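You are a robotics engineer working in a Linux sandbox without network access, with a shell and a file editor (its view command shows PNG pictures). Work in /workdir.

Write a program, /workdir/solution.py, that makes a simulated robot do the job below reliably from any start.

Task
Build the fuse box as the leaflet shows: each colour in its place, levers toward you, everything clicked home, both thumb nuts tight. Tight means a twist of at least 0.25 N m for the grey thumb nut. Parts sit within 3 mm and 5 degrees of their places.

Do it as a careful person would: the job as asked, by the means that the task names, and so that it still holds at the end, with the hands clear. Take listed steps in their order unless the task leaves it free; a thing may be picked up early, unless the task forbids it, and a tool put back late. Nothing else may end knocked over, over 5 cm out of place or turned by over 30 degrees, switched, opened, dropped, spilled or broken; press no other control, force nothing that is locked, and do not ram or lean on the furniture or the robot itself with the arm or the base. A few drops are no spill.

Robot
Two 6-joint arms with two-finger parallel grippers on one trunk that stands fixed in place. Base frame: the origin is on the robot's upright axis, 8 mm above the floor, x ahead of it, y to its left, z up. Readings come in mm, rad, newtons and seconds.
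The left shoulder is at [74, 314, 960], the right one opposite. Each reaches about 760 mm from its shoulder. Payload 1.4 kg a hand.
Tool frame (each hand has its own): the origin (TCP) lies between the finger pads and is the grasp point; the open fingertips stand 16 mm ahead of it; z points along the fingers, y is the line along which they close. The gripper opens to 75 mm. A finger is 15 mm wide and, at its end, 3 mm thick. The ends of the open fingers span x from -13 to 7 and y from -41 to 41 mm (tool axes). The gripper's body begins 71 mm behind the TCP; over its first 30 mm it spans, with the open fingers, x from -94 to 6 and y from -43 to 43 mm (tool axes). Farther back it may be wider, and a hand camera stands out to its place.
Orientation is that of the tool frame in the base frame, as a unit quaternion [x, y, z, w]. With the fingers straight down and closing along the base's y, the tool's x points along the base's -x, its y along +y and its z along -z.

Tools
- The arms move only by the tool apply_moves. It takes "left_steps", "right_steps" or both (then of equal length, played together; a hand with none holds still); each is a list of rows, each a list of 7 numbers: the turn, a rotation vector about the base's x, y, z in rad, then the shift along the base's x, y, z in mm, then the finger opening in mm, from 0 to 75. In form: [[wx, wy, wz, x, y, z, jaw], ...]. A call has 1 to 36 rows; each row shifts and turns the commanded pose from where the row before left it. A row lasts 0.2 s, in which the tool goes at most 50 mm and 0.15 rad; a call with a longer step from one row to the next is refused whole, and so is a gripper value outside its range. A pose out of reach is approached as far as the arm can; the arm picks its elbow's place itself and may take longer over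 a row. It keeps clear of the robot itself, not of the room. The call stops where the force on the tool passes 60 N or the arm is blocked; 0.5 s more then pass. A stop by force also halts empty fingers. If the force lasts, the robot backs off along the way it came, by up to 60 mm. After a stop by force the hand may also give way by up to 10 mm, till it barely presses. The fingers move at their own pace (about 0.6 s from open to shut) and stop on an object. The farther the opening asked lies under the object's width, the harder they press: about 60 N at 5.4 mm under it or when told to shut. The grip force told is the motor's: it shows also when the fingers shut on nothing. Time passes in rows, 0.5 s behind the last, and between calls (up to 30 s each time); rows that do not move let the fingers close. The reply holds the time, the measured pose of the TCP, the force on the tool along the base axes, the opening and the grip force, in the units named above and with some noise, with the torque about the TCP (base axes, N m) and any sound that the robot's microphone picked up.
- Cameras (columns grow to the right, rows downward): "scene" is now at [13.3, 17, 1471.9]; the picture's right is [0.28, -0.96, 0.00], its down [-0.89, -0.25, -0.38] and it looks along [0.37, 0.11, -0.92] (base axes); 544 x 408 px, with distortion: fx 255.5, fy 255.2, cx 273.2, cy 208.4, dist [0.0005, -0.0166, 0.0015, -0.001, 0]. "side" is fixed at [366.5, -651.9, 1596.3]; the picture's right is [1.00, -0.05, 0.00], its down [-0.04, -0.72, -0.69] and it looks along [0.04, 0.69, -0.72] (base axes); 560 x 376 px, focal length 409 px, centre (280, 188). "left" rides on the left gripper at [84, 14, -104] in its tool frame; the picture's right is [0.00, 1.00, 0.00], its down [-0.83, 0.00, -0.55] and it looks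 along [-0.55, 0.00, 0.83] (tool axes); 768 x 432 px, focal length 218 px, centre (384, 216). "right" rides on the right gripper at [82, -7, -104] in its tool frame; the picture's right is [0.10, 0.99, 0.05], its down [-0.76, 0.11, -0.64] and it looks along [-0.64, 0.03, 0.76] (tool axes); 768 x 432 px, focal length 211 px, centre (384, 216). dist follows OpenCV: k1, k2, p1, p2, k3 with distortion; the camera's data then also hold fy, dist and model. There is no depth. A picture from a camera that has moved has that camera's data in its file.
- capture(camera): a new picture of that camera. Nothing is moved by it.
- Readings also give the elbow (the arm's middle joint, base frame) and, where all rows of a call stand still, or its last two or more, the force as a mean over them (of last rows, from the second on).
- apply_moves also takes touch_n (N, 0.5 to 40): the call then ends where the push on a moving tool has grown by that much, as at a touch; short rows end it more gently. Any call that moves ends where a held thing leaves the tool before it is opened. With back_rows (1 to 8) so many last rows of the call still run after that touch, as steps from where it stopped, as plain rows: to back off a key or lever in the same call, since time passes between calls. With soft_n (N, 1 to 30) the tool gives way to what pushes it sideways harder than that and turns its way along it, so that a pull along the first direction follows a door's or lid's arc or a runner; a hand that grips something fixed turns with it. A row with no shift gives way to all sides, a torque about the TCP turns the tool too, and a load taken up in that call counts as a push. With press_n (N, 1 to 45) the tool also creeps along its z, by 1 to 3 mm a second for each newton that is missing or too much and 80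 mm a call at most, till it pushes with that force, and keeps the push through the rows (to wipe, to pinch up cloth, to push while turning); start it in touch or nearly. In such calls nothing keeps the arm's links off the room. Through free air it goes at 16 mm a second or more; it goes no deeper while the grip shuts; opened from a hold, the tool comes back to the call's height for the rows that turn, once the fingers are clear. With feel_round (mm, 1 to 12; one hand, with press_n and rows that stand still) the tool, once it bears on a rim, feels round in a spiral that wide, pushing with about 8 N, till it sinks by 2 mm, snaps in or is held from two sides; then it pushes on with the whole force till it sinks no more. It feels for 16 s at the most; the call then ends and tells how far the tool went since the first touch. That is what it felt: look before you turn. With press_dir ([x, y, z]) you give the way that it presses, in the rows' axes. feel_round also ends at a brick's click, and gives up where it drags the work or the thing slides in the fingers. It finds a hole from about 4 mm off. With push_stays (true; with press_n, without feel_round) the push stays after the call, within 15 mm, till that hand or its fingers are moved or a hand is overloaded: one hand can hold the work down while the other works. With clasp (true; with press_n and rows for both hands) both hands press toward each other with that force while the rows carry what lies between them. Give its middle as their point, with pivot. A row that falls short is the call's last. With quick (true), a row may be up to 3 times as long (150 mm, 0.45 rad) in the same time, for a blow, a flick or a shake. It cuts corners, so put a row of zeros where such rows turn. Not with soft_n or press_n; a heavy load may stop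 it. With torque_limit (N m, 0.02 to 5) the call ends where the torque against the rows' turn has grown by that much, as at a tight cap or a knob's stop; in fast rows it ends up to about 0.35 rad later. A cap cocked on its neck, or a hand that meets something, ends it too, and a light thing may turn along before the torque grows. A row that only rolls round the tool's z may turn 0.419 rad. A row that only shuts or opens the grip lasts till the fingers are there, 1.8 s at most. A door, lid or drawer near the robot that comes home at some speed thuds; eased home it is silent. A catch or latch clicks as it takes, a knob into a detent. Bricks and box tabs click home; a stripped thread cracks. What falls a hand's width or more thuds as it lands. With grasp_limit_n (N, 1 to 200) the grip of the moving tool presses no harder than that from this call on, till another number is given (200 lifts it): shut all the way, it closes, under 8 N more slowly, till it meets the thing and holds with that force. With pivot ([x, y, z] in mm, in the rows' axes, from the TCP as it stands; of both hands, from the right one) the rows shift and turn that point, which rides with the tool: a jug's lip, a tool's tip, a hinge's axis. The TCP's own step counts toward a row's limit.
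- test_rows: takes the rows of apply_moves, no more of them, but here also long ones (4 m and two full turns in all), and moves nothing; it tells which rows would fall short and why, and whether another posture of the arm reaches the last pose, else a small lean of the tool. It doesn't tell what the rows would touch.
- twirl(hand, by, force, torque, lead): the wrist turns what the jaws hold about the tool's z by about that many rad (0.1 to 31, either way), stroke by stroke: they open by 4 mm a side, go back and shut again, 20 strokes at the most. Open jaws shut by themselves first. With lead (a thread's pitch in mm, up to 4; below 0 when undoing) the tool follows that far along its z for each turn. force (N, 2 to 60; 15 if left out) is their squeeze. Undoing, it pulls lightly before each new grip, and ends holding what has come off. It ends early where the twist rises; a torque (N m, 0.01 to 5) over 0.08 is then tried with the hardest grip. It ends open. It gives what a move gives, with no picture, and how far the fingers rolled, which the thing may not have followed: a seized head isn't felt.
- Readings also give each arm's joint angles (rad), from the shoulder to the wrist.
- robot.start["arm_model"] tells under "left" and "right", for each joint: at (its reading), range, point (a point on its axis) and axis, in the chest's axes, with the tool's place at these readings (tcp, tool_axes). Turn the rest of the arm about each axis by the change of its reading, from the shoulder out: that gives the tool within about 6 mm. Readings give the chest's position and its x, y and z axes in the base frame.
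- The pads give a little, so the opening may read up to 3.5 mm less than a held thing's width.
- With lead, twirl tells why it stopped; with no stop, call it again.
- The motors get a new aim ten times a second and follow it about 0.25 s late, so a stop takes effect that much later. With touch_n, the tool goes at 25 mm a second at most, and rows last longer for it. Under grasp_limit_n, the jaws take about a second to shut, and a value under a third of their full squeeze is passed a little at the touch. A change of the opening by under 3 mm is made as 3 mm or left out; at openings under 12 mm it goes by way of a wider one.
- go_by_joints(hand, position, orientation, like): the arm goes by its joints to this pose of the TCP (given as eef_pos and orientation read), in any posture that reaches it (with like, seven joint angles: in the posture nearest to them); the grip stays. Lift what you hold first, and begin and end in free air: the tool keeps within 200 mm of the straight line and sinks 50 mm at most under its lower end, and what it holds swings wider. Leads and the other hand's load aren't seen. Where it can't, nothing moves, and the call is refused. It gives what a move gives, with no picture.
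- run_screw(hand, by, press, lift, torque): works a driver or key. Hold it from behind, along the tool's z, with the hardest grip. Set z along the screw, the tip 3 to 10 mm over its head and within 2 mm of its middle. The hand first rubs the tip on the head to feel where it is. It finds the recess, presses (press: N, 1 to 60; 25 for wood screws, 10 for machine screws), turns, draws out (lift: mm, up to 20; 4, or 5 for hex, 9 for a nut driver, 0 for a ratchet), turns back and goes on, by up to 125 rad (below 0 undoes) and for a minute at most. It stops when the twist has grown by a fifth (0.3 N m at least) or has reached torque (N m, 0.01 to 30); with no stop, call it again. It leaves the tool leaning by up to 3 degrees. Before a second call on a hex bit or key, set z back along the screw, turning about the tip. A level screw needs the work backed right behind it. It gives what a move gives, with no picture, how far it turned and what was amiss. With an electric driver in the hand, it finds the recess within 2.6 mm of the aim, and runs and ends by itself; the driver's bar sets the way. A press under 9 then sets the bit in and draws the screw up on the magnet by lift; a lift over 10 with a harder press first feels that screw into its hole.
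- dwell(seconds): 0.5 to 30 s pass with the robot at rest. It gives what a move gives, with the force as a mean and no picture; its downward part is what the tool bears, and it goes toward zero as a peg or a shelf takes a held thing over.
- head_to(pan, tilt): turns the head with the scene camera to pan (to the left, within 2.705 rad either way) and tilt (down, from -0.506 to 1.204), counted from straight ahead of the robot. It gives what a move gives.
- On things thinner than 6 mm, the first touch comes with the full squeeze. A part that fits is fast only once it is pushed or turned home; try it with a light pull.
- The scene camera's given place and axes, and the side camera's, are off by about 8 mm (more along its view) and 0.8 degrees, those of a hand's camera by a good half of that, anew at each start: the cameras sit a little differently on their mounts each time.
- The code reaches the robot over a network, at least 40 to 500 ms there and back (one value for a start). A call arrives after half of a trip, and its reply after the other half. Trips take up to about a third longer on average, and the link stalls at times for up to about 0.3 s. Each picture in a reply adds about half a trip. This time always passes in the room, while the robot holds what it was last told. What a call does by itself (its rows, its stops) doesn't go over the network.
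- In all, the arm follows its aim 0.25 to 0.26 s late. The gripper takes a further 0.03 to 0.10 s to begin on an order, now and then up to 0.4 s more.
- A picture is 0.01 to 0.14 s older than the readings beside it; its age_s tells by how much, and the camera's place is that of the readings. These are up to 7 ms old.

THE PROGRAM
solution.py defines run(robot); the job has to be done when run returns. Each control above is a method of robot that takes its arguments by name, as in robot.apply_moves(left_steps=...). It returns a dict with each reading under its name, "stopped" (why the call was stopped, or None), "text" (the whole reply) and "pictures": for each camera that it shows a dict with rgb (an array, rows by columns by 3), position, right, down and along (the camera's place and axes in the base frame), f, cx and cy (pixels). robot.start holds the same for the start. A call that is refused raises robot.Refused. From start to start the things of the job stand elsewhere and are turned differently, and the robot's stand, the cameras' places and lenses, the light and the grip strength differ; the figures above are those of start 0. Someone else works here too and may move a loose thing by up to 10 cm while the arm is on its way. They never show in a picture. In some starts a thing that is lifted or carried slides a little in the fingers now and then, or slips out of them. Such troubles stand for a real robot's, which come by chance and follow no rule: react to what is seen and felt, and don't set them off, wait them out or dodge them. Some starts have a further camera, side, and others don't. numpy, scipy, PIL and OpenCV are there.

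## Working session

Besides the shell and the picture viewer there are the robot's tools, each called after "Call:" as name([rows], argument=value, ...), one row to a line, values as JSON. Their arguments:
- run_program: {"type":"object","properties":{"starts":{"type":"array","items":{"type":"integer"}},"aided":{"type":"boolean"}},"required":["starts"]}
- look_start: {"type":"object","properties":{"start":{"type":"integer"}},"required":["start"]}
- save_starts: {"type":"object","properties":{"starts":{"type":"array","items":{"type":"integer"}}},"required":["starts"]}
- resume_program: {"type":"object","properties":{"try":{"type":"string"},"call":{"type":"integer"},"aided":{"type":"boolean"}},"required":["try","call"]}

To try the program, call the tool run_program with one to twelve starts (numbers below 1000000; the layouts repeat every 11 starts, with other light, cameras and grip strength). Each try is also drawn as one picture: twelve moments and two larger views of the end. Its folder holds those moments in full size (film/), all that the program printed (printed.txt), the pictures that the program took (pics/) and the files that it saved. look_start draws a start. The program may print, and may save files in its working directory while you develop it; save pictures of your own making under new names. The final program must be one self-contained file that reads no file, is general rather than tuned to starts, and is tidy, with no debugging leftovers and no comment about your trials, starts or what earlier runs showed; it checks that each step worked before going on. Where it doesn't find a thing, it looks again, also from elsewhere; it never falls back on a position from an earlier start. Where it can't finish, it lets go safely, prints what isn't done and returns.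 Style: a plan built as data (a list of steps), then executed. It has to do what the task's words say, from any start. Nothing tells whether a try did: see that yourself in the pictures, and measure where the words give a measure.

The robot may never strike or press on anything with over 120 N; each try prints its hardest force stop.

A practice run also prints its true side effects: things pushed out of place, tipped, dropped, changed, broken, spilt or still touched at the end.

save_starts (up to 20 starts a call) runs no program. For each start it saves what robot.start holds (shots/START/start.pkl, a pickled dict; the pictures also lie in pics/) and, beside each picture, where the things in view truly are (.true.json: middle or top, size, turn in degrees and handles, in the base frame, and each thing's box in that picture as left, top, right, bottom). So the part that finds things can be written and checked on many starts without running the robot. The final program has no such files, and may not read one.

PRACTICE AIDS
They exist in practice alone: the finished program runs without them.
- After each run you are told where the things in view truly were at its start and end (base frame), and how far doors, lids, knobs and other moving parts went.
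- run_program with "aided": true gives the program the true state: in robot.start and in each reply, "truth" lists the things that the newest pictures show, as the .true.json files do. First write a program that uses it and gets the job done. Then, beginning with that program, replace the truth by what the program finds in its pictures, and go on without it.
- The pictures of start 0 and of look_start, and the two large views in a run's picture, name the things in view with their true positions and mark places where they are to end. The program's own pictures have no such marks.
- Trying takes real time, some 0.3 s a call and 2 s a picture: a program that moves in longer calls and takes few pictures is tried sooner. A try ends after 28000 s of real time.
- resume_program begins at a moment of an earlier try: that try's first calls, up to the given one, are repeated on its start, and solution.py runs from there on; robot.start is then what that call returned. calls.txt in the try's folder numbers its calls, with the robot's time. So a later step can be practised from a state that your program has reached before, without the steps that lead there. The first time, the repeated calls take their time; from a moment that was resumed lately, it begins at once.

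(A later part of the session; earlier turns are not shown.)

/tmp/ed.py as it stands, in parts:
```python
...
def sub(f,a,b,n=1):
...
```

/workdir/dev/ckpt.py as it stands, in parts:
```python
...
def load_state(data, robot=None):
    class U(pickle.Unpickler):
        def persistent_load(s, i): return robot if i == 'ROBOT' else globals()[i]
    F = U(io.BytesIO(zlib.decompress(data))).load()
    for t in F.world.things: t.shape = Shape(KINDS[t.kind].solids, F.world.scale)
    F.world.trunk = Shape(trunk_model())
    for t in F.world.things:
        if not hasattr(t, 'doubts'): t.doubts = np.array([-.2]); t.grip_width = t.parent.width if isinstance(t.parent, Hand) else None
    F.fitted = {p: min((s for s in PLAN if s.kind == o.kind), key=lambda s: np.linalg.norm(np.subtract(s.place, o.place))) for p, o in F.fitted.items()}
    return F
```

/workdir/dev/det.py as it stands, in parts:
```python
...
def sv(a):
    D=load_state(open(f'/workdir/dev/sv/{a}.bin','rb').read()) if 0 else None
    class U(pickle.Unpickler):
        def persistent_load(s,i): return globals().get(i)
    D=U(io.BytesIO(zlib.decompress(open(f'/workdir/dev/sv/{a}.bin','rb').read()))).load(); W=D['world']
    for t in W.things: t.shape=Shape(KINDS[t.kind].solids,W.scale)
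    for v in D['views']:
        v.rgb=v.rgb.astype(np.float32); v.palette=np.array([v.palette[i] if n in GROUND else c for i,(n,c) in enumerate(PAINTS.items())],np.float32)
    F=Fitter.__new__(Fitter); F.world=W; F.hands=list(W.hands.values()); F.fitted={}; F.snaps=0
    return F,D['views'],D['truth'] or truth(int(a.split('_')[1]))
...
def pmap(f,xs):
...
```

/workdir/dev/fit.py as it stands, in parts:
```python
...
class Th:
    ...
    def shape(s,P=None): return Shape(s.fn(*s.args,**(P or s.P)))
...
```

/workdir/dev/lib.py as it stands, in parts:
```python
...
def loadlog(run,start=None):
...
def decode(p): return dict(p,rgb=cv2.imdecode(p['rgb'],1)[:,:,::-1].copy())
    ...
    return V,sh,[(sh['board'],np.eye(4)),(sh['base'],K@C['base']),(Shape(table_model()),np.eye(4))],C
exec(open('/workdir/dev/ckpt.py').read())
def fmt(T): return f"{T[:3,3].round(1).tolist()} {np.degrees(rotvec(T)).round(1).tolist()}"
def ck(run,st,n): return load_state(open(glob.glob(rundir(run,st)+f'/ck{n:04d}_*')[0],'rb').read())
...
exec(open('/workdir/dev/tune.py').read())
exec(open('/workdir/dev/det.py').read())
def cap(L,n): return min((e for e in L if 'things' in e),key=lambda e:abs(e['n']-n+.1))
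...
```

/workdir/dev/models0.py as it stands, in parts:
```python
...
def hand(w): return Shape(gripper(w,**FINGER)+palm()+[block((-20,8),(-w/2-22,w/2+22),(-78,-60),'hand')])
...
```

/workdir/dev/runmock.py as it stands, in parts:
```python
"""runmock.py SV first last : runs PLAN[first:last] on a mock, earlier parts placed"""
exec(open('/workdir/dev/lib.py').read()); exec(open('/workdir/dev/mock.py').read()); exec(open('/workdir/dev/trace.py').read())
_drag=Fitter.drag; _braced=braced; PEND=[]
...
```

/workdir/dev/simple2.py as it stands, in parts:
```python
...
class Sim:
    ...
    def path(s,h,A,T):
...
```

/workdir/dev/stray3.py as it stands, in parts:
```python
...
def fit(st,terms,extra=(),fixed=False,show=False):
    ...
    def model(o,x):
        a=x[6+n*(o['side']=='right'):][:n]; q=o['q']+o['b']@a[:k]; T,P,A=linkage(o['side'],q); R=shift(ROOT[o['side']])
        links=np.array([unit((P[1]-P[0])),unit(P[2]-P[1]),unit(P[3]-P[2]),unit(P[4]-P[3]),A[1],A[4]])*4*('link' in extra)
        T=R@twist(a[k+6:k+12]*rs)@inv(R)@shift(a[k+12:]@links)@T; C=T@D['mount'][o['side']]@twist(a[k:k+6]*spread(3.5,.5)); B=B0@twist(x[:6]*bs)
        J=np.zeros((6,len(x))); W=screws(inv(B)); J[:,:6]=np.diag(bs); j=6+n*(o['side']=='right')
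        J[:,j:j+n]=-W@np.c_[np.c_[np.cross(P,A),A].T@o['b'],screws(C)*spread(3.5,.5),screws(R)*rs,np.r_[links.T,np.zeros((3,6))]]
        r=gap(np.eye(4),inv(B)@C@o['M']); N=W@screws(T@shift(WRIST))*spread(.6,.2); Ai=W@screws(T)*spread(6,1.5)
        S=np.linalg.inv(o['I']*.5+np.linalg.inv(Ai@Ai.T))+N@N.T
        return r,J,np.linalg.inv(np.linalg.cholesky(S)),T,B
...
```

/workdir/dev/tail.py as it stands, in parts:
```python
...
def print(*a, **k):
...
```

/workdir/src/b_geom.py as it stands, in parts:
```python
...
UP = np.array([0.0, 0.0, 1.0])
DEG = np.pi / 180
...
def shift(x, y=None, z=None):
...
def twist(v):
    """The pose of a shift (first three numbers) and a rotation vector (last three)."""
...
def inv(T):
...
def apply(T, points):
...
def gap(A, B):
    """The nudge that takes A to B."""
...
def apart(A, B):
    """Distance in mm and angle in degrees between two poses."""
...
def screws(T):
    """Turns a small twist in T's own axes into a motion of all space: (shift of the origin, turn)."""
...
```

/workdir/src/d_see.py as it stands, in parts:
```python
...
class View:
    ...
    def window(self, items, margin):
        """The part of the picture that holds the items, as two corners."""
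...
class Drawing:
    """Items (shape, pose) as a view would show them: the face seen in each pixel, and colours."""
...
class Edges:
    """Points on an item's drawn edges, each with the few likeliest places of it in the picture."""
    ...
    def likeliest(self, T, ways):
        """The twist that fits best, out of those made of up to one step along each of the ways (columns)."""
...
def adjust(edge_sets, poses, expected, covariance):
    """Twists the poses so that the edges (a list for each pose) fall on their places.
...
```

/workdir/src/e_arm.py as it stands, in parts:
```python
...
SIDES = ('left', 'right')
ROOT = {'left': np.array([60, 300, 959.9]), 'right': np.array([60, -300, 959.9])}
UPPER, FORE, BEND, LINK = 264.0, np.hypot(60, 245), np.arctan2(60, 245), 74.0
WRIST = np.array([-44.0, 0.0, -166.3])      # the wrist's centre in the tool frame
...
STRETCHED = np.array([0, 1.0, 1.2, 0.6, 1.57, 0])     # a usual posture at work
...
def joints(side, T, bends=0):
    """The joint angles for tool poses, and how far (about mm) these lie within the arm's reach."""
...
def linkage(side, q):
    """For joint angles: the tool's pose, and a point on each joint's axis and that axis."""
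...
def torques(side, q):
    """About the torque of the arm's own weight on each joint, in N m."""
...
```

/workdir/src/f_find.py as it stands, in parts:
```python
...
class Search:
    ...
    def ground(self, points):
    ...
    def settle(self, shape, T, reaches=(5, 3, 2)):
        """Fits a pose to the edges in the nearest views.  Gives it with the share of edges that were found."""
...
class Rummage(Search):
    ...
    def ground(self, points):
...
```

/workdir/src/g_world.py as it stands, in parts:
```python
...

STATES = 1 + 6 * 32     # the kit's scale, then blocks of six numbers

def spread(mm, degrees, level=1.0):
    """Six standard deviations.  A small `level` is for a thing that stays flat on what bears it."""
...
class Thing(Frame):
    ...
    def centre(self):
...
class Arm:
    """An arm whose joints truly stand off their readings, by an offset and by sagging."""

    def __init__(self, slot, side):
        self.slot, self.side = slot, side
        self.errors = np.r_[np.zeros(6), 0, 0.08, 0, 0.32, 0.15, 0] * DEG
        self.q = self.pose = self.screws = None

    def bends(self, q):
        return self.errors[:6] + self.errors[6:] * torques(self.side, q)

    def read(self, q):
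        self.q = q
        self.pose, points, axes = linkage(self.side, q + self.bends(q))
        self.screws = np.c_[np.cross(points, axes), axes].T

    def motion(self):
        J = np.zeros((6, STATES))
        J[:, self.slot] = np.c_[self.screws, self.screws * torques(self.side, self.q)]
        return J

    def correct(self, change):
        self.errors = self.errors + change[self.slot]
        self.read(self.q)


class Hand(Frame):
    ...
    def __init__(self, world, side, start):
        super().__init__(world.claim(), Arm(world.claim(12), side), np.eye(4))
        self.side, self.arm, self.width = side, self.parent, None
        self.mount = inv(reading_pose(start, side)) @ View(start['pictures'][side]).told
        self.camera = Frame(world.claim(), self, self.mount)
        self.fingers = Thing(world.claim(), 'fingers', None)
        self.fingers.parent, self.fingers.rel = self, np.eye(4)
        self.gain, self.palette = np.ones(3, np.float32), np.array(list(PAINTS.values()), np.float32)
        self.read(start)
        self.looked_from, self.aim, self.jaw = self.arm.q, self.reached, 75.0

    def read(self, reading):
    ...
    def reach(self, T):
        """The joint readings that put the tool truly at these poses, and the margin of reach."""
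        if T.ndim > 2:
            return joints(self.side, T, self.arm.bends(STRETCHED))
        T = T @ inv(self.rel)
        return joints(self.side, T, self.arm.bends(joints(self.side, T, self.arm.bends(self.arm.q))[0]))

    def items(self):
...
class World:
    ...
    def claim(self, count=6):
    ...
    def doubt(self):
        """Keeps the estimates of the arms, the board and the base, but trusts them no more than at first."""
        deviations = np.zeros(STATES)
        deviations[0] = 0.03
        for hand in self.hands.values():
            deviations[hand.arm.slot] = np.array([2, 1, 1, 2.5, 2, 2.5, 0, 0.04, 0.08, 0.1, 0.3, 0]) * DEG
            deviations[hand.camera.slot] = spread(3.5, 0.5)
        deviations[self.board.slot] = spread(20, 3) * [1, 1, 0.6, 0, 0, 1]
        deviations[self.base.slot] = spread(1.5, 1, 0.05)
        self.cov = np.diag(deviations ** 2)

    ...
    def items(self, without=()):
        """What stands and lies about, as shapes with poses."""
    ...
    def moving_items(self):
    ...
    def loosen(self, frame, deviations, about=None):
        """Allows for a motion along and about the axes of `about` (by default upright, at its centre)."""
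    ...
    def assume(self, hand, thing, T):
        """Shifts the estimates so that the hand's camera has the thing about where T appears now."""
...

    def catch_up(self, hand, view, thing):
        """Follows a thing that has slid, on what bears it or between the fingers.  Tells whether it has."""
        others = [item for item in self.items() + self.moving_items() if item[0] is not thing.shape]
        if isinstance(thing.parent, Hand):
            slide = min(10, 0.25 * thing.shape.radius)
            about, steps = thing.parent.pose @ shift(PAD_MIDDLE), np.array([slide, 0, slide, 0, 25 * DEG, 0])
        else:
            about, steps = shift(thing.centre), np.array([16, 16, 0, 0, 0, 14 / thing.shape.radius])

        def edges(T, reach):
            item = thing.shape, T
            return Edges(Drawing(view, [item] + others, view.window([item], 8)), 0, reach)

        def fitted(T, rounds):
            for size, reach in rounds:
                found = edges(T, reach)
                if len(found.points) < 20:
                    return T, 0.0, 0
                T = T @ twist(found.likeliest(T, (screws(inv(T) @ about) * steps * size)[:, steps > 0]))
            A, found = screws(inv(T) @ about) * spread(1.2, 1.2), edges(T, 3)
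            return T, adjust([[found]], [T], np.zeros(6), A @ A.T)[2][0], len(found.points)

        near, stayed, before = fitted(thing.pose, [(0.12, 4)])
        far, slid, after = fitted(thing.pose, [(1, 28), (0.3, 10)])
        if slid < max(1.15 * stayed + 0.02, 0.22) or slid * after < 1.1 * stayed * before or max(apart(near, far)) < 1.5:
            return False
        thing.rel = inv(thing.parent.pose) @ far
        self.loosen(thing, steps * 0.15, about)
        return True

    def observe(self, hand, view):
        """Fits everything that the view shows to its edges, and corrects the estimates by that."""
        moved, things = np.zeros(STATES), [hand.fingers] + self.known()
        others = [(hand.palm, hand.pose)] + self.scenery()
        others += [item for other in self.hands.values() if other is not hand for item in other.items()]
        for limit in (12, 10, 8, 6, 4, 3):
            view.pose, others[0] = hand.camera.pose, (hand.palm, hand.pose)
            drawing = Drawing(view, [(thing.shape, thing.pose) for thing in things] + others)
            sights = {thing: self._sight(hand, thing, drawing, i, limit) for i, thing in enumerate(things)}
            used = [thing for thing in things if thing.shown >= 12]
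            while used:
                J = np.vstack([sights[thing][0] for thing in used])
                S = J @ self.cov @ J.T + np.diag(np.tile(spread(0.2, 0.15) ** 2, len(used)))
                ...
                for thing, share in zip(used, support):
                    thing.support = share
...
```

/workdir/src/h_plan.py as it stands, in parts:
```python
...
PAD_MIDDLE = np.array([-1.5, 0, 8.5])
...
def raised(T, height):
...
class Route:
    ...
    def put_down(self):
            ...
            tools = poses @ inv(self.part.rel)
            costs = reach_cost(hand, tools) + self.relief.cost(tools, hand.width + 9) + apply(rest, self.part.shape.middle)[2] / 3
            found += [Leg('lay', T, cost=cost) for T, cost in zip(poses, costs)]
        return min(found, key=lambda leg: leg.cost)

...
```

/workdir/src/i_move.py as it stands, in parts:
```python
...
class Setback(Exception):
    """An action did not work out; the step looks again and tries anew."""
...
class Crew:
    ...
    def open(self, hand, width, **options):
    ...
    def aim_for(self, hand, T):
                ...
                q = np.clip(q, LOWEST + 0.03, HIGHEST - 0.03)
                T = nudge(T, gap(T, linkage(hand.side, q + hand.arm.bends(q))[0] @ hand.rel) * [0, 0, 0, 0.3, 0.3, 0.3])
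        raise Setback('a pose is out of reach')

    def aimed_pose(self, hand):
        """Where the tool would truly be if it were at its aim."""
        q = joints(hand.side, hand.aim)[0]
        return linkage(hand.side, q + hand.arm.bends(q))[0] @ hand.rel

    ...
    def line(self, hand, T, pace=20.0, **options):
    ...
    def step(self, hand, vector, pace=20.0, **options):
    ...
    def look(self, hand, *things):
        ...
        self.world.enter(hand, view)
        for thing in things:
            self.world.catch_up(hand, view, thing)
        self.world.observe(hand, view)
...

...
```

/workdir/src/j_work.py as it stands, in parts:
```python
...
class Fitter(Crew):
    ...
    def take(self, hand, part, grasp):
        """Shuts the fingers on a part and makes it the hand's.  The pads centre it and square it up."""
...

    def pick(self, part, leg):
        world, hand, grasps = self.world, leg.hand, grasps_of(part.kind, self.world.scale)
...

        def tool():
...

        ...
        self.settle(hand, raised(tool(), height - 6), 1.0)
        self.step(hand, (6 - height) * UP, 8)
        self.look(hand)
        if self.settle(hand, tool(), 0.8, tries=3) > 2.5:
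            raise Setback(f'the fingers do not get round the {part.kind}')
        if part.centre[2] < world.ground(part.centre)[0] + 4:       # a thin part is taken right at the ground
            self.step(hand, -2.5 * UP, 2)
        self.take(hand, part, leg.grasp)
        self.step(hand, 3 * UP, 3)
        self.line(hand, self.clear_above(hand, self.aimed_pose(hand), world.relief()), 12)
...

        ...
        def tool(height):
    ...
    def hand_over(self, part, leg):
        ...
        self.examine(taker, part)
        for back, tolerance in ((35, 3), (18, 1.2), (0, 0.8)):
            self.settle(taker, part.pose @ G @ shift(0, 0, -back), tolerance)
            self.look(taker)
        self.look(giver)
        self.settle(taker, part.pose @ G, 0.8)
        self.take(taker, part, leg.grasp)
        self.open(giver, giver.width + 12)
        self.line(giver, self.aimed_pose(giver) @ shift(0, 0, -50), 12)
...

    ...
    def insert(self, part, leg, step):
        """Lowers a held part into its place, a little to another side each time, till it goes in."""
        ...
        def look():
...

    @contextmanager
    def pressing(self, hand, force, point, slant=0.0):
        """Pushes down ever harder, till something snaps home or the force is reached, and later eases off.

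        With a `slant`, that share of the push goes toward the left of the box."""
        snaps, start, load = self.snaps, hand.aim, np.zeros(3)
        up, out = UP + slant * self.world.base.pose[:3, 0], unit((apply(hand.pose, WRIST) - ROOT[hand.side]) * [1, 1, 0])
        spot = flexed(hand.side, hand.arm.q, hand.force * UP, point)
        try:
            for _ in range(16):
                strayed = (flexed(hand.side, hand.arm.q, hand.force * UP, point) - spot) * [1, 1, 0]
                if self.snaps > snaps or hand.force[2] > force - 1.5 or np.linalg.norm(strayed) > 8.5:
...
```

```bash
cd /workdir; python3 - <<'EOF'
s=open('dev/stray3.py').read()
s=s.replace("        T=R@twist(a[k+6","        if FADE: links=np.r_[np.eye(3)*8*FADE(o,T),np.zeros((3,3))]\n        T=R@twist(a[k+6")
s="FADE=None\n"+s
open('dev/stray3.py','w').write(s)
EOF
cat > /tmp/t.py <<'EOF'
exec(open('dev/stray3.py').read())
def sm(x): x=np.clip(x,0,1); return x*x*(3-2*x)
FS={'none':None}
for a,b in ((90,40),(75,40),(65,40),(75,25),(100,14),(60,45)): FS[f'elbow {a} {b}']=lambda o,T,a=a,b=b: sm((a-o['q'][2]/DEG)/(a-b))
for a,b in ((550,700),(600,700),(500,760)): FS[f'tcp {a} {b}']=lambda o,T,a=a,b=b: sm((np.linalg.norm(T[:3,3]-ROOT[o['side']])-a)/(b-a))
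FS['1/sin']=lambda o,T:1/np.sin(o['q'][2]-BEND)-1
def one(k):
    global FADE; FADE=FS[k]
    print('%-14s'%k,' '.join('%4.1f/%-4.0f'%(np.mean(c),c.max()) for c in (fit(st,['off','sag'])[0] for st in (34,35,36,38,39,42,52,33,37,43))),flush=True)
pmap(one,list(FS))
FADE=FS['elbow 75 40']
for st in (34,35,36,38,39,42,52,33,37,43):
    chi,x,n,k,bs,rs,O=fit(st,['off','sag'],['root','tilt'],True)
    print(st,' | '.join(f"root{(a[k+6:k+9]*10).round().astype(int).tolist()} fade{(a[k+12:k+15]*8).round().astype(int).tolist()} n{sum(o['q'][2]<55*DEG for o in O if o['side']==s)} q1 {a[0]*2:.1f}" for s,a in zip(SIDES,(x[6:6+n],x[6+n:]))))
EOF
time ./q "exec(open('/tmp/t.py').read())"
```

```text
none            2.7/11    2.3/14    8.5/260   2.6/31    2.9/18    2.8/15    2.2/9     3.8/39    3.1/14    4.6/74  
elbow 90 40     2.5/9     2.1/13    4.1/64    2.4/23    2.8/17    2.6/15    2.1/7     3.2/32    2.8/12    4.4/79  
elbow 75 40     2.5/10    2.1/13    3.5/46    2.3/22    2.8/18    2.6/15    2.1/7     3.1/28    2.8/13    4.4/77  
elbow 65 40     2.5/10    2.1/13    3.6/44    2.2/22    2.8/18    2.7/15    2.2/9     3.0/28    2.8/13    4.4/75  
elbow 75 25     2.5/10    2.1/13    3.4/43    2.3/22    2.8/18    2.6/15    2.1/7     3.1/28    2.8/13    4.4/76  
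elbow 100 14    2.5/9     2.1/13    4.1/64    2.4/22    2.8/16    2.5/15    2.1/8     3.2/32    2.8/12    4.4/79  
elbow 60 45     2.6/11    2.1/13    4.0/54    2.3/22    2.8/18    2.7/15    2.2/9     3.0/28    2.9/13    4.4/75  
tcp 550 700     2.6/11    2.2/13    6.2/157   2.5/24    2.8/18    2.6/15    2.0/7     3.6/35    2.9/13    4.5/74  
tcp 600 700     2.6/12    2.2/13    5.7/154   2.5/23    2.8/18    2.6/15    2.1/7     3.5/37    3.0/13    4.6/74  
tcp 500 760     2.6/12    2.2/12    6.6/147   2.5/25    2.8/18    2.5/15    1.9/6     3.7/36    2.9/13    4.5/75  
1/sin           2.5/10    2.1/13    3.5/42    2.3/22    2.8/17    2.6/16    2.1/9     3.2/28    2.8/13    4.3/73  
34 root[-2, 3, 5] fade[-1, 0, 0] n9 q1 0.8 | root[15, 5, 3] fade[-4, 0, 0] n1 q1 0.4
35 root[12, 0, -2] fade[-1, 0, 0] n8 q1 0.1 | root[6, 2, 1] fade[-1, 0, -2] n1 q1 0.7
36 root[20, -1, -4] fade[-14, -2, -3] n5 q1 0.5 | root[-11, -2, 2] fade[0, -1, 0] n8 q1 -0.2
38 root[10, -2, -1] fade[-2, 0, 0] n4 q1 0.0 | root[-13, 0, 1] fade[-1, 2, 0] n3 q1 -0.1
39 root[12, 1, -4] fade[-1, 1, -1] n6 q1 0.3 | root[8, 6, -2] fade[-1, -1, -1] n6 q1 0.2
42 root[6, 0, 0] fade[-1, 0, 0] n7 q1 0.5 | root[5, 5, 2] fade[-3, -1, 0] n0 q1 1.5
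52 root[5, -4, 0] fade[0, -1, -1] n8 q1 0.5 | root[2, 2, 3] fade[1, -1, 0] n0 q1 0.9
33 root[-13, 3, 4] fade[-1, 0, -1] n9 q1 -0.7 | root[-24, 6, 5] fade[3, 1, -3] n3 q1 -0.2
37 root[-6, 1, 0] fade[-1, 0, 0] n6 q1 -0.3 | root[12, 2, -6] fade[-2, -2, -2] n6 q1 0.6
43 root[7, 1, -4] fade[0, 1, -1] n6 q1 0.5 | root[11, -1, -4] fade[-1, 1, 1] n1 q1 -0.9
real	0m23.493s
user	0m39.960s
sys	0m0.049s
```

```bash
cd /workdir; cat > /tmp/e.py <<'EOF'
import sys; sys.path.insert(0,'/workdir/dev')
from ed import *
sub('g_world','''    """An arm whose joints truly stand off their readings, by an offset and by sagging."""''','''    """An arm whose joints truly stand off their readings, by an offset and by sagging.  Stretched out, it may fall short."""''')
sub('g_world','''0.32, 0.15, 0] * DEG''','''0.32, 0.15, 0, 0] * DEG''')
sub('g_world','''self.errors[6:] * torques(self.side, q)

    def read(self, q):
        self.q = q
        self.pose, points, axes = linkage(self.side, q + self.bends(q))
''','''self.errors[6:12] * torques(self.side, q)

    @staticmethod
    def stretch(q):
        return np.exp(-(2 * max(q[2], 0.5) - 1) ** 2)

    def shortfall(self, stretch):
        return shift(-self.errors[12] * stretch, 0, 0)

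    def place(self, q):
        return self.shortfall(self.stretch(q)) @ linkage(self.side, q + self.bends(q))[0]

    def read(self, q):
        self.q, self.pose = q, self.place(q)
        _, points, axes = linkage(self.side, q + self.bends(q))
''')
sub('g_world','''self.screws * torques(self.side, self.q)]''','''self.screws * torques(self.side, self.q), -self.stretch(self.q) * np.eye(6)[0]]''')
sub('g_world','world.claim(12)','world.claim(13)')
sub('g_world','''STATES = 1 + 6 * 32     # the kit's scale, then blocks of six numbers''','''STATES = 1 + 2 * 13 + 6 * 27        # the kit's scale, the arms' errors, and the frames' poses''')
sub('g_world','''            return joints(self.side, T, self.arm.bends(STRETCHED))
        T = T @ inv(self.rel)
        return joints(self.side, T, self.arm.bends(joints(self.side, T, self.arm.bends(self.arm.q))[0]))
''','''            return joints(self.side, arm.shortfall(-0.8) @ T, arm.bends(STRETCHED))
        for _ in range(4):
            q, margin = joints(self.side, arm.shortfall(-arm.stretch(q)) @ T @ inv(self.rel), arm.bends(q))
        return q, margin
''')
sub('g_world','''and the margin of reach."""
''','''and the margin of reach."""
        arm, q = self.arm, self.arm.q
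''')
sub('i_move','gap(T, linkage(hand.side, q + hand.arm.bends(q))[0] @ hand.rel)','gap(T, hand.arm.place(q) @ hand.rel)')
sub('i_move','''        q = joints(hand.side, hand.aim)[0]
        return linkage(hand.side, q + hand.arm.bends(q))[0] @ hand.rel''','''        return hand.arm.place(joints(hand.side, hand.aim)[0]) @ hand.rel''')
s=open('src/g_world.py').read()
a=s.index('    def catch_up(self'); b=s.index('    def observe(self')
s=s[:a]+'''    def elsewhere(self, view, thing, about, steps, content=1.0):
        """The pose, within some steps, at which a thing is seen plainly better than at its own, if there is one."""
        others = [item for item in self.items() + self.moving_items() if item[0] is not thing.shape]

        def edges(T, reach):
            item = thing.shape, T
            return Edges(Drawing(view, [item] + others, view.window([item], 8)), 0, reach)

        def fitted(T, rounds):
            for size, reach in rounds:
                found = edges(T, reach)
                if len(found.points) < 20:
                    return T, 0.0, 0
                T = T @ twist(found.likeliest(T, (screws(inv(T) @ about) * steps * size)[:, steps > 0]))
            A, found = screws(inv(T) @ about) * spread(1.2, 1.2), edges(T, 3)
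            return T, adjust([[found]], [T], np.zeros(6), A @ A.T)[2][0], len(found.points)

        near, stayed, before = fitted(thing.pose, [(0.12, 4)])
        if stayed < content:
            far, slid, after = fitted(thing.pose, [(1, 28), (0.3, 10)])
            if slid > max(1.15 * stayed + 0.02, 0.22) and slid * after > 1.1 * stayed * before and max(apart(near, far)) > 1.5:
                return far

    def take_bearings(self, hand, view):
        """Corrects a hand by the board if it is much farther off than was to be expected."""
        board, wrist = self.board, hand.pose @ shift(WRIST)
        edges = Edges(Drawing(view, self.items() + self.moving_items()), 0, 3)
        if len(edges.points) > 100 and edges.trust.max(1).mean() < 0.2:
            T = self.elsewhere(view, board, wrist, spread(9, 1))
            if T is not None:
                self.loosen(hand, spread(4, 0.5), wrist)
                self.assume(hand, board, T, 0.3)
                view.pose = hand.camera.pose

    def catch_up(self, view, thing):
        """Follows a thing that has slid, on what bears it or between the fingers."""
        if isinstance(thing.parent, Hand):
            slide = min(10, 0.25 * thing.shape.radius)
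            about, steps = thing.parent.pose @ shift(PAD_MIDDLE), np.array([slide, 0, slide, 0, 25 * DEG, 0])
        else:
            about, steps = shift(thing.centre), np.array([16, 16, 0, 0, 0, 14 / thing.shape.radius])
        T = self.elsewhere(view, thing, about, steps)
        if T is not None:
            thing.rel = inv(thing.parent.pose) @ T
            self.loosen(thing, steps * 0.15, about)

'''.replace(', content=1.0','').replace('''        if stayed < content:
            far, slid, after = fitted(thing.pose, [(1, 28), (0.3, 10)])
            if slid > max(1.15 * stayed + 0.02, 0.22) and slid * after > 1.1 * stayed * before and max(apart(near, far)) > 1.5:
                return far
''','''        far, slid, after = fitted(thing.pose, [(1, 28), (0.3, 10)])
        if slid > max(1.15 * stayed + 0.02, 0.22) and slid * after > 1.1 * stayed * before and max(apart(near, far)) > 1.5:
            return far
''').replace('''                self.loosen(hand, spread(4, 0.5), wrist)
                self.assume(hand, board, T, 0.3)
''','''                hand.rel = inv(hand.arm.pose) @ board.pose @ inv(T) @ hand.pose
                self.loosen(hand, spread(2, 0.4), wrist)
''')+s[b:]
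open('src/g_world.py','w').write(s)
sub('i_move','''        for thing in things:
            self.world.catch_up(hand, view, thing)''','''        self.world.take_bearings(hand, view)
        for thing in things:
            self.world.catch_up(view, thing)''')
EOF
python3 /tmp/e.py; grep -n "catch_up\|\.errors\|bends" src/*.py dev/mock.py dev/trace.py dev/rec.py dev/runmock.py | grep -v "^src/g_world\|^src/e_arm"
```

```text
src/i_move.py:152:                way = swing(hand.side, a + hand.arm.bends(a), b + hand.arm.bends(b), 10, 4)
src/i_move.py:181:            self.world.catch_up(view, thing)
```

```bash
cd /workdir; cat > /tmp/e.py <<'EOF'
import sys; sys.path.insert(0,'/workdir/dev')
from ed import *
sub('g_world','np.array([2, 1, 1, 2.5, 2, 2.5, 0, 0.04, 0.08, 0.1, 0.3, 0]) * DEG','*np.radians([2, 1, 1, 2.5, 2, 2.5, 0, 0.04, 0.08, 0.1, 0.3, 0]), 5')
sub('/workdir/dev/ckpt.py','''    F.world.trunk = Shape''','''    upgrade(F.world)
    F.world.trunk = Shape''')
open('/workdir/dev/ckpt.py','a').write('''
def upgrade(W):
    if len(W.cov) != 193: return
    m = lambda i: i + (i >= 19) + (i >= 49); idx = [m(i) for i in range(187)]; C = np.zeros((STATES, STATES)); C[np.ix_(idx, idx)] = W.cov[:187, :187]; W.cov = C
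    for f in W.things + [x for h in W.hands.values() for x in (h, h.arm, h.camera, h.fingers)]:
        n = f.slot.stop - f.slot.start; f.slot = slice(m(f.slot.start), m(f.slot.start) + n + (n == 12))
    for h in W.hands.values(): h.arm.errors = np.r_[h.arm.errors, 0]; C[h.arm.slot.stop - 1, h.arm.slot.stop - 1] = 25
''')
sub('/workdir/dev/det.py',"W=D['world']\n","W=D['world']; upgrade(W)\n")
EOF
python3 /tmp/e.py; cat >> dev/lib.py <<'EOF'
def relook(run,st,a,b,F=None,out=None):
    """replays the captures after checkpoint a"""
    F=F or ck(run,st,a); W=F.world
    class R:
        def capture(s,camera): return dict(pictures={camera:decode(s.e['r']['pictures'][camera])})
    F.robot=R()
    for e in loadlog(run,st):
        if not a<e['n']<=b: continue
        if e['name']!='capture':
            for h in F.hands: h.read(e['r'])
        else:
            F.robot.e=e; h=W.hands[e['kw']['camera']]; t=time.time(); F.look(h)
            print(e['n'],h.side[0],'board %d %.2f->%.2f base %.2f->%.2f'%(W.board.shown,e['things'][0][3],W.board.support,e['things'][1][3],W.base.support),'short %.1f'%h.arm.errors[12],h.rel[:3,3].round(1),'%.1fs'%(time.time()-t),out(F) if out else '')
    return F
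EOF
./q "
o=lambda F:[apply(inv(F.world.board.pose),p.centre).round().tolist() for p in F.world.parts if p.kind=='nut']
relook(26,36,170,186); relook(26,36,272,296); F=relook(26,36,948,1004,out=o); relook(26,34,989,1008)"
```

```text
172 l board 60 0.08->0.18 base 0.00->0.00 short 11.4 [ 0.8 -3.  -0.7] 0.2s 
174 l board 121 0.00->0.52 base 0.07->0.35 short 12.1 [-2.  0. -0.] 0.3s 
176 l board 102 0.31->0.31 base 0.00->0.00 short 12.2 [ 1.4 -2.6 -1.1] 0.1s 
178 l board 64 0.08->0.19 base 0.00->0.00 short 12.5 [ 1.3 -1.6 -0.2] 0.1s 
180 l board 67 0.09->0.20 base 0.00->0.00 short 12.4 [ 1.8 -1.5  0.1] 0.1s 
182 l board 83 0.06->0.18 base 0.00->0.00 short 12.4 [ 1.6 -1.4  0.1] 0.1s 
274 l board 199 0.01->0.42 base 0.49->0.53 short 2.6 [ 0.1 -9.2  4.2] 0.3s 
287 r board 529 0.50->0.49 base 0.10->0.46 short 0.0 [ 0.5  0.2 -0.2] 0.2s 
288 l board 203 0.03->0.29 base 0.31->0.35 short 6.0 [-0.5 -5.3  2.7] 0.2s 
294 r board 531 0.54->0.47 base 0.10->0.46 short 0.0 [ 0.4  0.3 -0.2] 0.1s 
295 l board 180 0.03->0.26 base 0.28->0.32 short 6.7 [-0.6 -4.7  3. ] 0.1s 
951 l board 328 0.02->0.43 base 0.16->0.44 short -0.5 [ 8.  -7.5 -6.2] 0.2s [[-194.0, 162.0, 5.0], [-239.0, 189.0, 5.0]]
960 l board 360 0.01->0.33 base 0.30->0.45 short 11.3 [ 4.2 -4.2 -1. ] 0.2s [[-194.0, 162.0, 5.0], [-239.0, 189.0, 5.0]]
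970 l board 285 0.14->0.37 base 0.28->0.29 short 11.4 [ 3.3 -3.6 -0.8] 0.1s [[-194.0, 162.0, 5.0], [-239.0, 189.0, 5.0]]
975 l board 270 0.01->0.38 base 0.00->0.33 short 12.3 [ 2.3 -3.3 -0.5] 0.1s [[-194.0, 162.0, 5.0], [-239.0, 189.0, 5.0]]
984 l board 285 0.07->0.29 base 0.00->0.00 short 13.4 [ 2.6 -3.3 -0.5] 0.2s [[-194.0, 162.0, 5.0], [-239.0, 189.0, 5.0]]
994 l board 250 0.15->0.29 base 0.00->0.00 short 13.3 [ 2.4 -3.5 -0.2] 0.1s [[-194.0, 162.0, 5.0], [-239.0, 189.0, 5.0]]
999 l board 265 0.04->0.43 base 0.26->0.46 short 13.8 [ 1.3 -2.8 -0.2] 0.1s [[-194.0, 162.0, 5.0], [-239.0, 189.0, 5.0]]
1001 l board 249 0.04->0.42 base 0.24->0.43 short 13.7 [ 1.  -2.  -0.3] 0.1s [[-194.0, 162.0, 5.0], [-239.0, 189.0, 5.0]]Traceback (most recent call last):
  File "/workdir/dev/q.py", line 1, in <module>
    exec(open('/workdir/dev/lib.py').read()); exec(sys.argv[1])
                                              ~~~~^^^^^^^^^^^^^
  File "<string>", line 3, in <module>
  File "<string>", line 156, in relook
  File "<string>", line 37, in ck
IndexError: list index out of range
```

```bash
cd /workdir; cat > /tmp/e.py <<'EOF'
import sys; sys.path.insert(0,'/workdir/dev')
from ed import *
old=open('bak/src_09/g_world.py').read(); s=open('src/g_world.py').read()
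cu=old[old.index('    def catch_up(self'):old.index('    def observe(self')]
cu=cu.replace('catch_up(self, hand, view, thing)','catch_up(self, view, thing)').replace('  Tells whether it has.','')
cu=cu[:cu.index('        if slid <')]+'''        if slid > max(1.15 * stayed + 0.02, 0.22) and slid * after > 1.1 * stayed * before and max(apart(near, far)) > 1.5:
            thing.rel = inv(thing.parent.pose) @ far
            self.loosen(thing, steps * 0.15, about)

'''
tb='''    def take_bearings(self, hand, view):
        """Corrects a hand by the board alone, if it is much farther off than was to be expected."""
        edges = Edges(Drawing(view, self.items() + self.moving_items()), 0, 3)
        if len(edges.points) > 100 and edges.trust.max(1).mean() < 0.2:
            self.loosen(hand, spread(3, 0.6), hand.pose @ shift(WRIST))
            self.observe(hand, view, self.things[1:])

'''
s=s[:s.index('    def elsewhere(self')]+tb+cu+s[s.index('    def observe(self'):]
open('src/g_world.py','w').write(s)
sub('g_world','def observe(self, hand, view):','def observe(self, hand, view, ignored=()):')
sub('g_world','if thing.shown >= 12]','if thing.shown >= 12 and thing not in ignored]')
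EOF
python3 /tmp/e.py; ls runs/026_start34 | grep ck09; ./q "
o=lambda F:[apply(inv(F.world.board.pose),p.centre).round().tolist() for p in F.world.parts if p.kind=='nut']
relook(26,36,170,186); relook(26,36,272,296); F=relook(26,36,948,1004,out=o); n=max(int(os.path.basename(f)[2:6]) for f in glob.glob(rundir(26,34)+'/ck098*')); relook(26,34,n,1008)"
```

```text
ck0910_fit.bin
ck0960_drag.bin
ck0970_drag.bin
ck0980_drag.bin
ck0991_drag.bin
172 l board 60 0.08->0.18 base 0.00->0.00 short 11.4 [ 0.8 -3.  -0.7] 0.2s 
174 l board 120 0.00->0.52 base 0.07->0.33 short 11.6 [-3.   0.1  0.2] 0.3s 
176 l board 102 0.31->0.29 base 0.00->0.00 short 12.0 [ 1.7 -2.9 -1.2] 0.1s 
178 l board 66 0.08->0.18 base 0.00->0.00 short 12.5 [ 1.2 -1.9 -0.3] 0.2s 
180 l board 68 0.09->0.19 base 0.00->0.00 short 12.3 [ 1.7 -1.7 -0. ] 0.1s 
182 l board 83 0.06->0.19 base 0.00->0.00 short 12.4 [ 1.6 -1.7 -0.1] 0.1s 
274 l board 171 0.01->0.42 base 0.49->0.49 short 7.8 [ 0.6 -4.8  3.8] 0.3s 
287 r board 529 0.50->0.49 base 0.10->0.46 short 0.0 [ 0.5  0.2 -0.2] 0.2s 
288 l board 195 0.03->0.25 base 0.31->0.25 short 9.6 [-0.1 -2.6  2.3] 0.1s 
294 r board 532 0.54->0.47 base 0.10->0.46 short 0.0 [ 0.4  0.4 -0.2] 0.2s 
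295 l board 177 0.03->0.26 base 0.28->0.32 short 10.2 [-0.3 -2.3  2.8] 0.1s 
951 l board 325 0.02->0.45 base 0.16->0.47 short 8.4 [ 3.8 -5.4 -2.1] 0.3s [[-194.0, 162.0, 5.0], [-239.0, 189.0, 5.0]]
960 l board 360 0.01->0.32 base 0.30->0.42 short 14.9 [ 2.2 -3.9  0.9] 0.2s [[-194.0, 162.0, 5.0], [-239.0, 189.0, 5.0]]
970 l board 288 0.14->0.36 base 0.28->0.31 short 14.9 [ 1.6 -3.4  0.7] 0.1s [[-194.0, 162.0, 5.0], [-239.0, 189.0, 5.0]]
975 l board 273 0.01->0.34 base 0.00->0.34 short 14.9 [ 1.3 -2.7  0.5] 0.1s [[-194.0, 162.0, 5.0], [-239.0, 189.0, 5.0]]
984 l board 282 0.07->0.27 base 0.00->0.00 short 14.6 [ 1.9 -3.3  0.5] 0.1s [[-194.0, 162.0, 5.0], [-239.0, 189.0, 5.0]]
994 l board 249 0.15->0.29 base 0.00->0.00 short 14.6 [ 1.8 -3.5  0.4] 0.1s [[-194.0, 162.0, 5.0], [-239.0, 189.0, 5.0]]
999 l board 271 0.04->0.41 base 0.26->0.48 short 14.8 [ 0.9 -2.5  0.2] 0.1s [[-194.0, 162.0, 5.0], [-239.0, 189.0, 5.0]]
1001 l board 249 0.04->0.41 base 0.24->0.42 short 14.6 [ 0.6 -1.8  0. ] 0.1s [[-194.0, 162.0, 5.0], [-239.0, 189.0, 5.0]]
983 l board 74 0.08->0.10 base 0.00->0.00 short -4.6 [ 0.9  0.  -0.4] 0.1s 
985 l board 61 0.07->0.00 base 0.00->0.00 short -5.3 [ 1.4  0.1 -0.7] 0.1s 
991 l board 164 0.00->0.00 base 0.00->0.00 short -5.3 [ 0.2  0.  -0.1] 0.1s 
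994 l board 303 0.09->0.67 base 0.00->0.00 short -5.5 [2.4 1.6 0.5] 0.2s 
996 l board 284 0.08->0.65 base 0.00->0.00 short -5.4 [2.1 1.6 0.6] 0.1s 
1001 l board 183 0.00->0.68 base 0.00->0.00 short -5.4 [4.5 2.9 1.5] 0.2s 
1003 l board 244 0.50->0.49 base 0.00->0.00 short -2.1 [-0.8 -0.7 -0. ] 0.1s 
1006 l board 225 0.00->0.68 base 0.00->0.00 short -2.1 [ 2.4  1.3 -0.8] 0.2s 
1008 l board 241 0.58->0.58 base 0.38->0.36 short -1.7 [ 0.1 -0.  -0.2] 0.1s 
```

```bash
cd /workdir; grep -v -e '\] !! nut \[' -e '\] !! final' runs/026_start38/trace.txt | awk -F'[][]' '$2>130 && $2<200' | cut -c1-150; ./q "
L=loadlog(26,38); calls(L,136,157,'residual'); show(L,[caps(L,130,148)[-1],caps(L,150,157)[-1]],win=(184,0,584,260),s=1.5,cols=2)"
```

```text
[143] switch pick c9.9 l at[0,0,51] yy z[-0.7,0.0,-0.7] sk0 lean45
[150] !! switch: the fingers do not get round the switch
[150] switch pick c12.0 l at[11,0,51] yy z[-0.8,0.0,-0.6] sk0 lean38
[158] !! switch: the fingers do not get round the switch
[158] switch pick c14.0 l at[0,0,62] yy z[-0.7,0.0,-0.7] sk0 lean45
[172] switch lay c0.0 [310.0,240.0]
[189] switch pick c2.0 l at[0,0,51] yy z[0.4,0.0,-0.9] sk0 lean22
136 r 3 [-1.8, 1.8, -4.0]  -> [404.7, -122.9, 773.8] F [1, 0, 34] w 10.1 heard: snap
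137 r 6 [6.3, -10.1, 24.4]  -> [410.6, -122.3, 781.7] F [3, 3, 5] w 10.1 
138 r 3 [-0.0, -0.0, 2.5]  -> [410.3, -122.3, 782.2] F [1, 1, 1] w 10.1 
139 r 2 [0.0, 0.0, 0.0]  -> [410.2, -121.8, 781.9] F [-1, -1, 0] w 19.0 
140 r 3 [-0.0, -0.0, 10.0]  -> [409.9, -121.5, 789.6] F [0, 0, -1] w 19.0 
141 r 3 [-0.0, -0.0, 13.0]  -> [410.1, -121.6, 803.0] F [0, 0, -2] w 19.0 
142 cap r [650, 247, 761] y61 t90 [745, 778] base 0.39
143 r 21 [-182.1, -392.5, 171.4]  -> [227.6, -513.4, 976.1] F [1, -2, 1] w 19.0 
144 l 18 [379.1, -261.9, -161.3]  -> [627.3, 257.9, 811.2] F [-3, 0, 1] w 50.7 
145 cap l [650, 247, 761] y61 t90 [745, 778] base 0.43
146 l 2 [3.5, -1.6, -7.8]  -> [631.4, 256.2, 803.0] F [0, 2, 1] w 50.7 
147 cap l [650, 247, 761] y61 t90 [745, 778] base 0.43
148 l 5 [0.2, -0.0, -30.0]  -> [644.6, 252.0, 788.8] F [-1, 0, 8] w 50.7 
149 cap l [664, 243, 761] y81 t90 [745, 778] base 0.28
150 l 7 [-0.7, 0.8, 35.1]  -> [631.3, 256.4, 807.6] F [-2, 0, 0] w 50.7 
151 cap l [664, 243, 761] y85 t90 [745, 778] base 0.46
152 l 2 [13.2, -6.4, -5.5]  -> [645.5, 249.8, 802.3] F [-4, 1, 1] w 50.7 
153 l 2 [0.2, -0.8, -0.5]  -> [644.3, 249.3, 800.2] F [3, 1, -1] w 50.7 
154 l 2 [1.0, -0.4, 0.8]  -> [645.6, 248.9, 801.6] F [-4, 1, 0] w 50.7 
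155 cap l [664, 243, 761] y85 t90 [745, 778] base 0.39
156 l 4 [0.1, -0.0, -18.0]  -> [650.9, 247.2, 790.3] F [-4, 0, 6] w 50.7 
157 cap l [670, 241, 761] y84 t90 [745, 778] base 0.29
```

View /workdir/v/a.png

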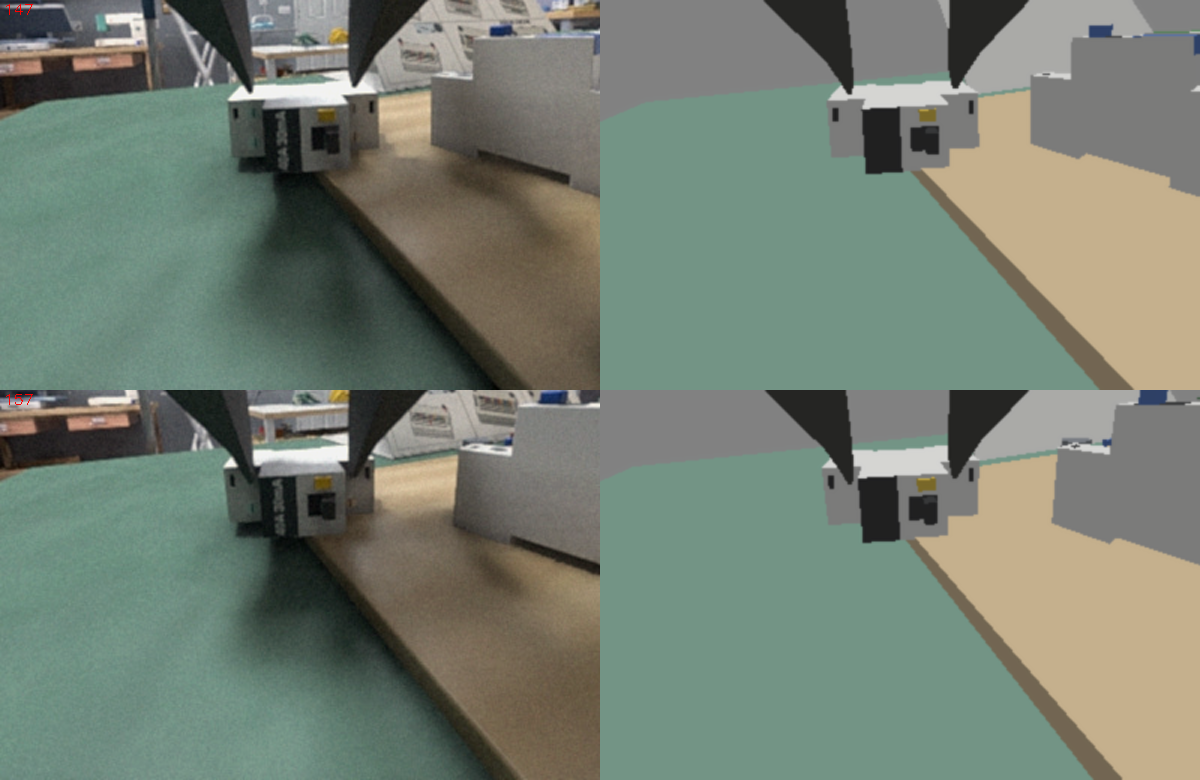

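```bash
cd /workdir; cat > /tmp/e.py <<'EOF'
import sys; sys.path.insert(0,'/workdir/dev')
from ed import *
sub('j_work','''        self.step(hand, (6 - height) * UP, 8)
        self.look(hand)
        if self.settle(hand, tool(), 0.8, tries=3) > 2.5:
            raise Setback(f'the fingers do not get round the {part.kind}')
        if part.centre[2] < world.ground(part.centre)[0] + 4:       # a thin part is taken right at the ground
            self.step(hand, -2.5 * UP, 2)
        self.take(hand, part, leg.grasp)
''','''        with self.way_back(hand):
            self.step(hand, (6 - height) * UP, 8)
            self.look(hand)
            if self.settle(hand, tool(), 0.8, tries=3) > 2.5:
                raise Setback(f'the fingers do not get round the {part.kind}')
            if part.centre[2] < world.ground(part.centre)[0] + 4:       # a thin part is taken right at the ground
                self.step(hand, -2.5 * UP, 2)
            self.take(hand, part, leg.grasp)
''')
sub('j_work','''        for back, tolerance in ((35, 3), (18, 1.2), (0, 0.8)):
            self.settle(taker, part.pose @ G @ shift(0, 0, -back), tolerance)
            self.look(taker)
        self.look(giver)
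        self.settle(taker, part.pose @ G, 0.8)
        self.take(taker, part, leg.grasp)
''','''        with self.way_back(taker):
            for back, tolerance in ((35, 3), (18, 1.2), (0, 0.8)):
                self.settle(taker, part.pose @ G @ shift(0, 0, -back), tolerance)
                self.look(taker)
            self.look(giver)
            self.settle(taker, part.pose @ G, 0.8)
            self.take(taker, part, leg.grasp)
''')
sub('j_work','''    def pick(self, part, leg):''','''    @contextmanager
    def way_back(self, hand):
        """After a setback, takes the hand back to a little over where it is now."""
        start = self.aimed_pose(hand)
        try:
            yield
        except Setback:
            self.line(hand, raised(start, 8), 10)
            raise

    def pick(self, part, leg):''')
sub('h_plan','''apply(rest, self.part.shape.middle)[2] / 3
''','''apply(rest, self.part.shape.middle)[2] / 3
            costs += 0.4 * (abs(poses[:, 1, 3]) < 100)      # the middle is where parts change hands
''')
EOF
python3 /tmp/e.py; grep -v -e '\] !! nut \[' -e '\] !! final' runs/026_start39/trace.txt | awk -F'[][]' '$2>40 && $2<420' | cut -c1-150;  ./q "
L=loadlog(26,39); moves(L[:420],'grommet',4)"
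```

```text
[42] grommet pick c9.8 r at[0,0,8] yy z[0.0,0.0,-1.0] sk0 lean3
[44] !! grommet: the grommet is not where it was
[44] grommet pick c10.0 r at[0,0,8] yy z[-0.3,0.0,-1.0] sk0 lean14
[46] !! grommet: the grommet is not where it was
[54] grommet pick c10.7 l at[0,0,17] yx z[0.0,-0.7,-0.7] sk0 lean44
[78] grommet fit c0.0
[254] grommet lay c3.0 [293.0,208.0]
[257] !! grommet: the grommet has slid in the fingers
[257] grommet lay c2.9 [293.0,208.0]
[270] grommet pick c12.1 r at[-4,0,11] yy z[0.5,0.0,-0.9] sk0 lean29
[284] grommet lay c0.0 [330.0,0.0]
[295] grommet pick c4.0 l at[-16,0,8] yy z[0.3,0.0,-1.0] sk0 lean15
[309] grommet fit c0.0
[337] grommet pick c9.0 l at[0,0,19] yx z[0.0,0.7,-0.7] sk0 lean33
[351] grommet lay c14.4 [330.0,0.0]
[360] grommet pick c6.2 l at[0,0,19] yx z[0.0,-0.5,-0.9] sk0 lean27
[372] !! grommet: the fingers shut to 0.0 mm, not 35.4 mm
[381] grommet pick c9.3 l at[0,0,19] yx z[0.0,0.5,-0.9] sk0 lean31
[393] grommet fit c0.0
3 [470.0, -217.0, 750.0] 25.0 0 [741.0, 759.0]
3 [501.0, -328.0, 750.0] -145.0 0 [741.0, 759.0]
43 [555.0, -299.0, 750.0] -146.0 0 [741.0, 759.0]
77 [470.0, -219.0, 761.0] 25.0 0 [752.0, 770.0]
79 [572.0, 131.0, 791.0] 101.0 5 [781.0, 800.0]
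83 [569.0, 133.0, 782.0] 101.0 5 [773.0, 791.0]
87 [570.0, 134.0, 778.0] 101.0 5 [769.0, 788.0]
94 [570.0, 133.0, 771.0] 101.0 5 [761.0, 780.0]
158 [579.0, 135.0, 768.0] 99.0 5 [758.0, 778.0]
161 [574.0, 138.0, 777.0] 99.0 4 [767.0, 787.0]
184 [574.0, 130.0, 779.0] 97.0 4 [770.0, 789.0]
191 [579.0, 130.0, 776.0] 98.0 5 [766.0, 786.0]
232 [574.0, 133.0, 771.0] 98.0 4 [762.0, 781.0]
235 [574.0, 132.0, 775.0] 98.0 4 [766.0, 785.0]
253 [578.0, 139.0, 777.0] 98.0 3 [767.0, 786.0]
256 [297.0, 198.0, 745.0] -18.0 76 [737.0, 753.0]
258 [302.0, 204.0, 750.0] -19.0 77 [742.0, 758.0]
268 [310.0, 205.0, 738.0] -21.0 90 [732.0, 744.0]
283 [555.0, -299.0, 759.0] -146.0 0 [751.0, 768.0]
285 [344.0, -3.0, 749.0] -79.0 1 [740.0, 758.0]
293 [343.0, 0.0, 741.0] -79.0 0 [733.0, 750.0]
308 [343.0, 0.0, 745.0] -80.0 2 [736.0, 754.0]
330 [574.0, 133.0, 766.0] -81.0 1 [757.0, 775.0]
336 [574.0, 133.0, 758.0] -80.0 0 [749.0, 767.0]
350 [311.0, 202.0, 748.0] -22.0 89 [741.0, 755.0]
353 [340.0, -4.0, 742.0] 131.0 10 [732.0, 752.0]
374 [332.0, 17.0, 741.0] 121.0 0 [733.0, 750.0]
392 [332.0, 17.0, 751.0] 121.0 0 [742.0, 760.0]
394 [590.0, 43.0, 790.0] -81.0 2 [781.0, 799.0]
402 [590.0, 45.0, 780.0] -81.0 2 [771.0, 789.0]
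418 [590.0, 45.0, 767.0] -80.0 2 [758.0, 776.0]
```

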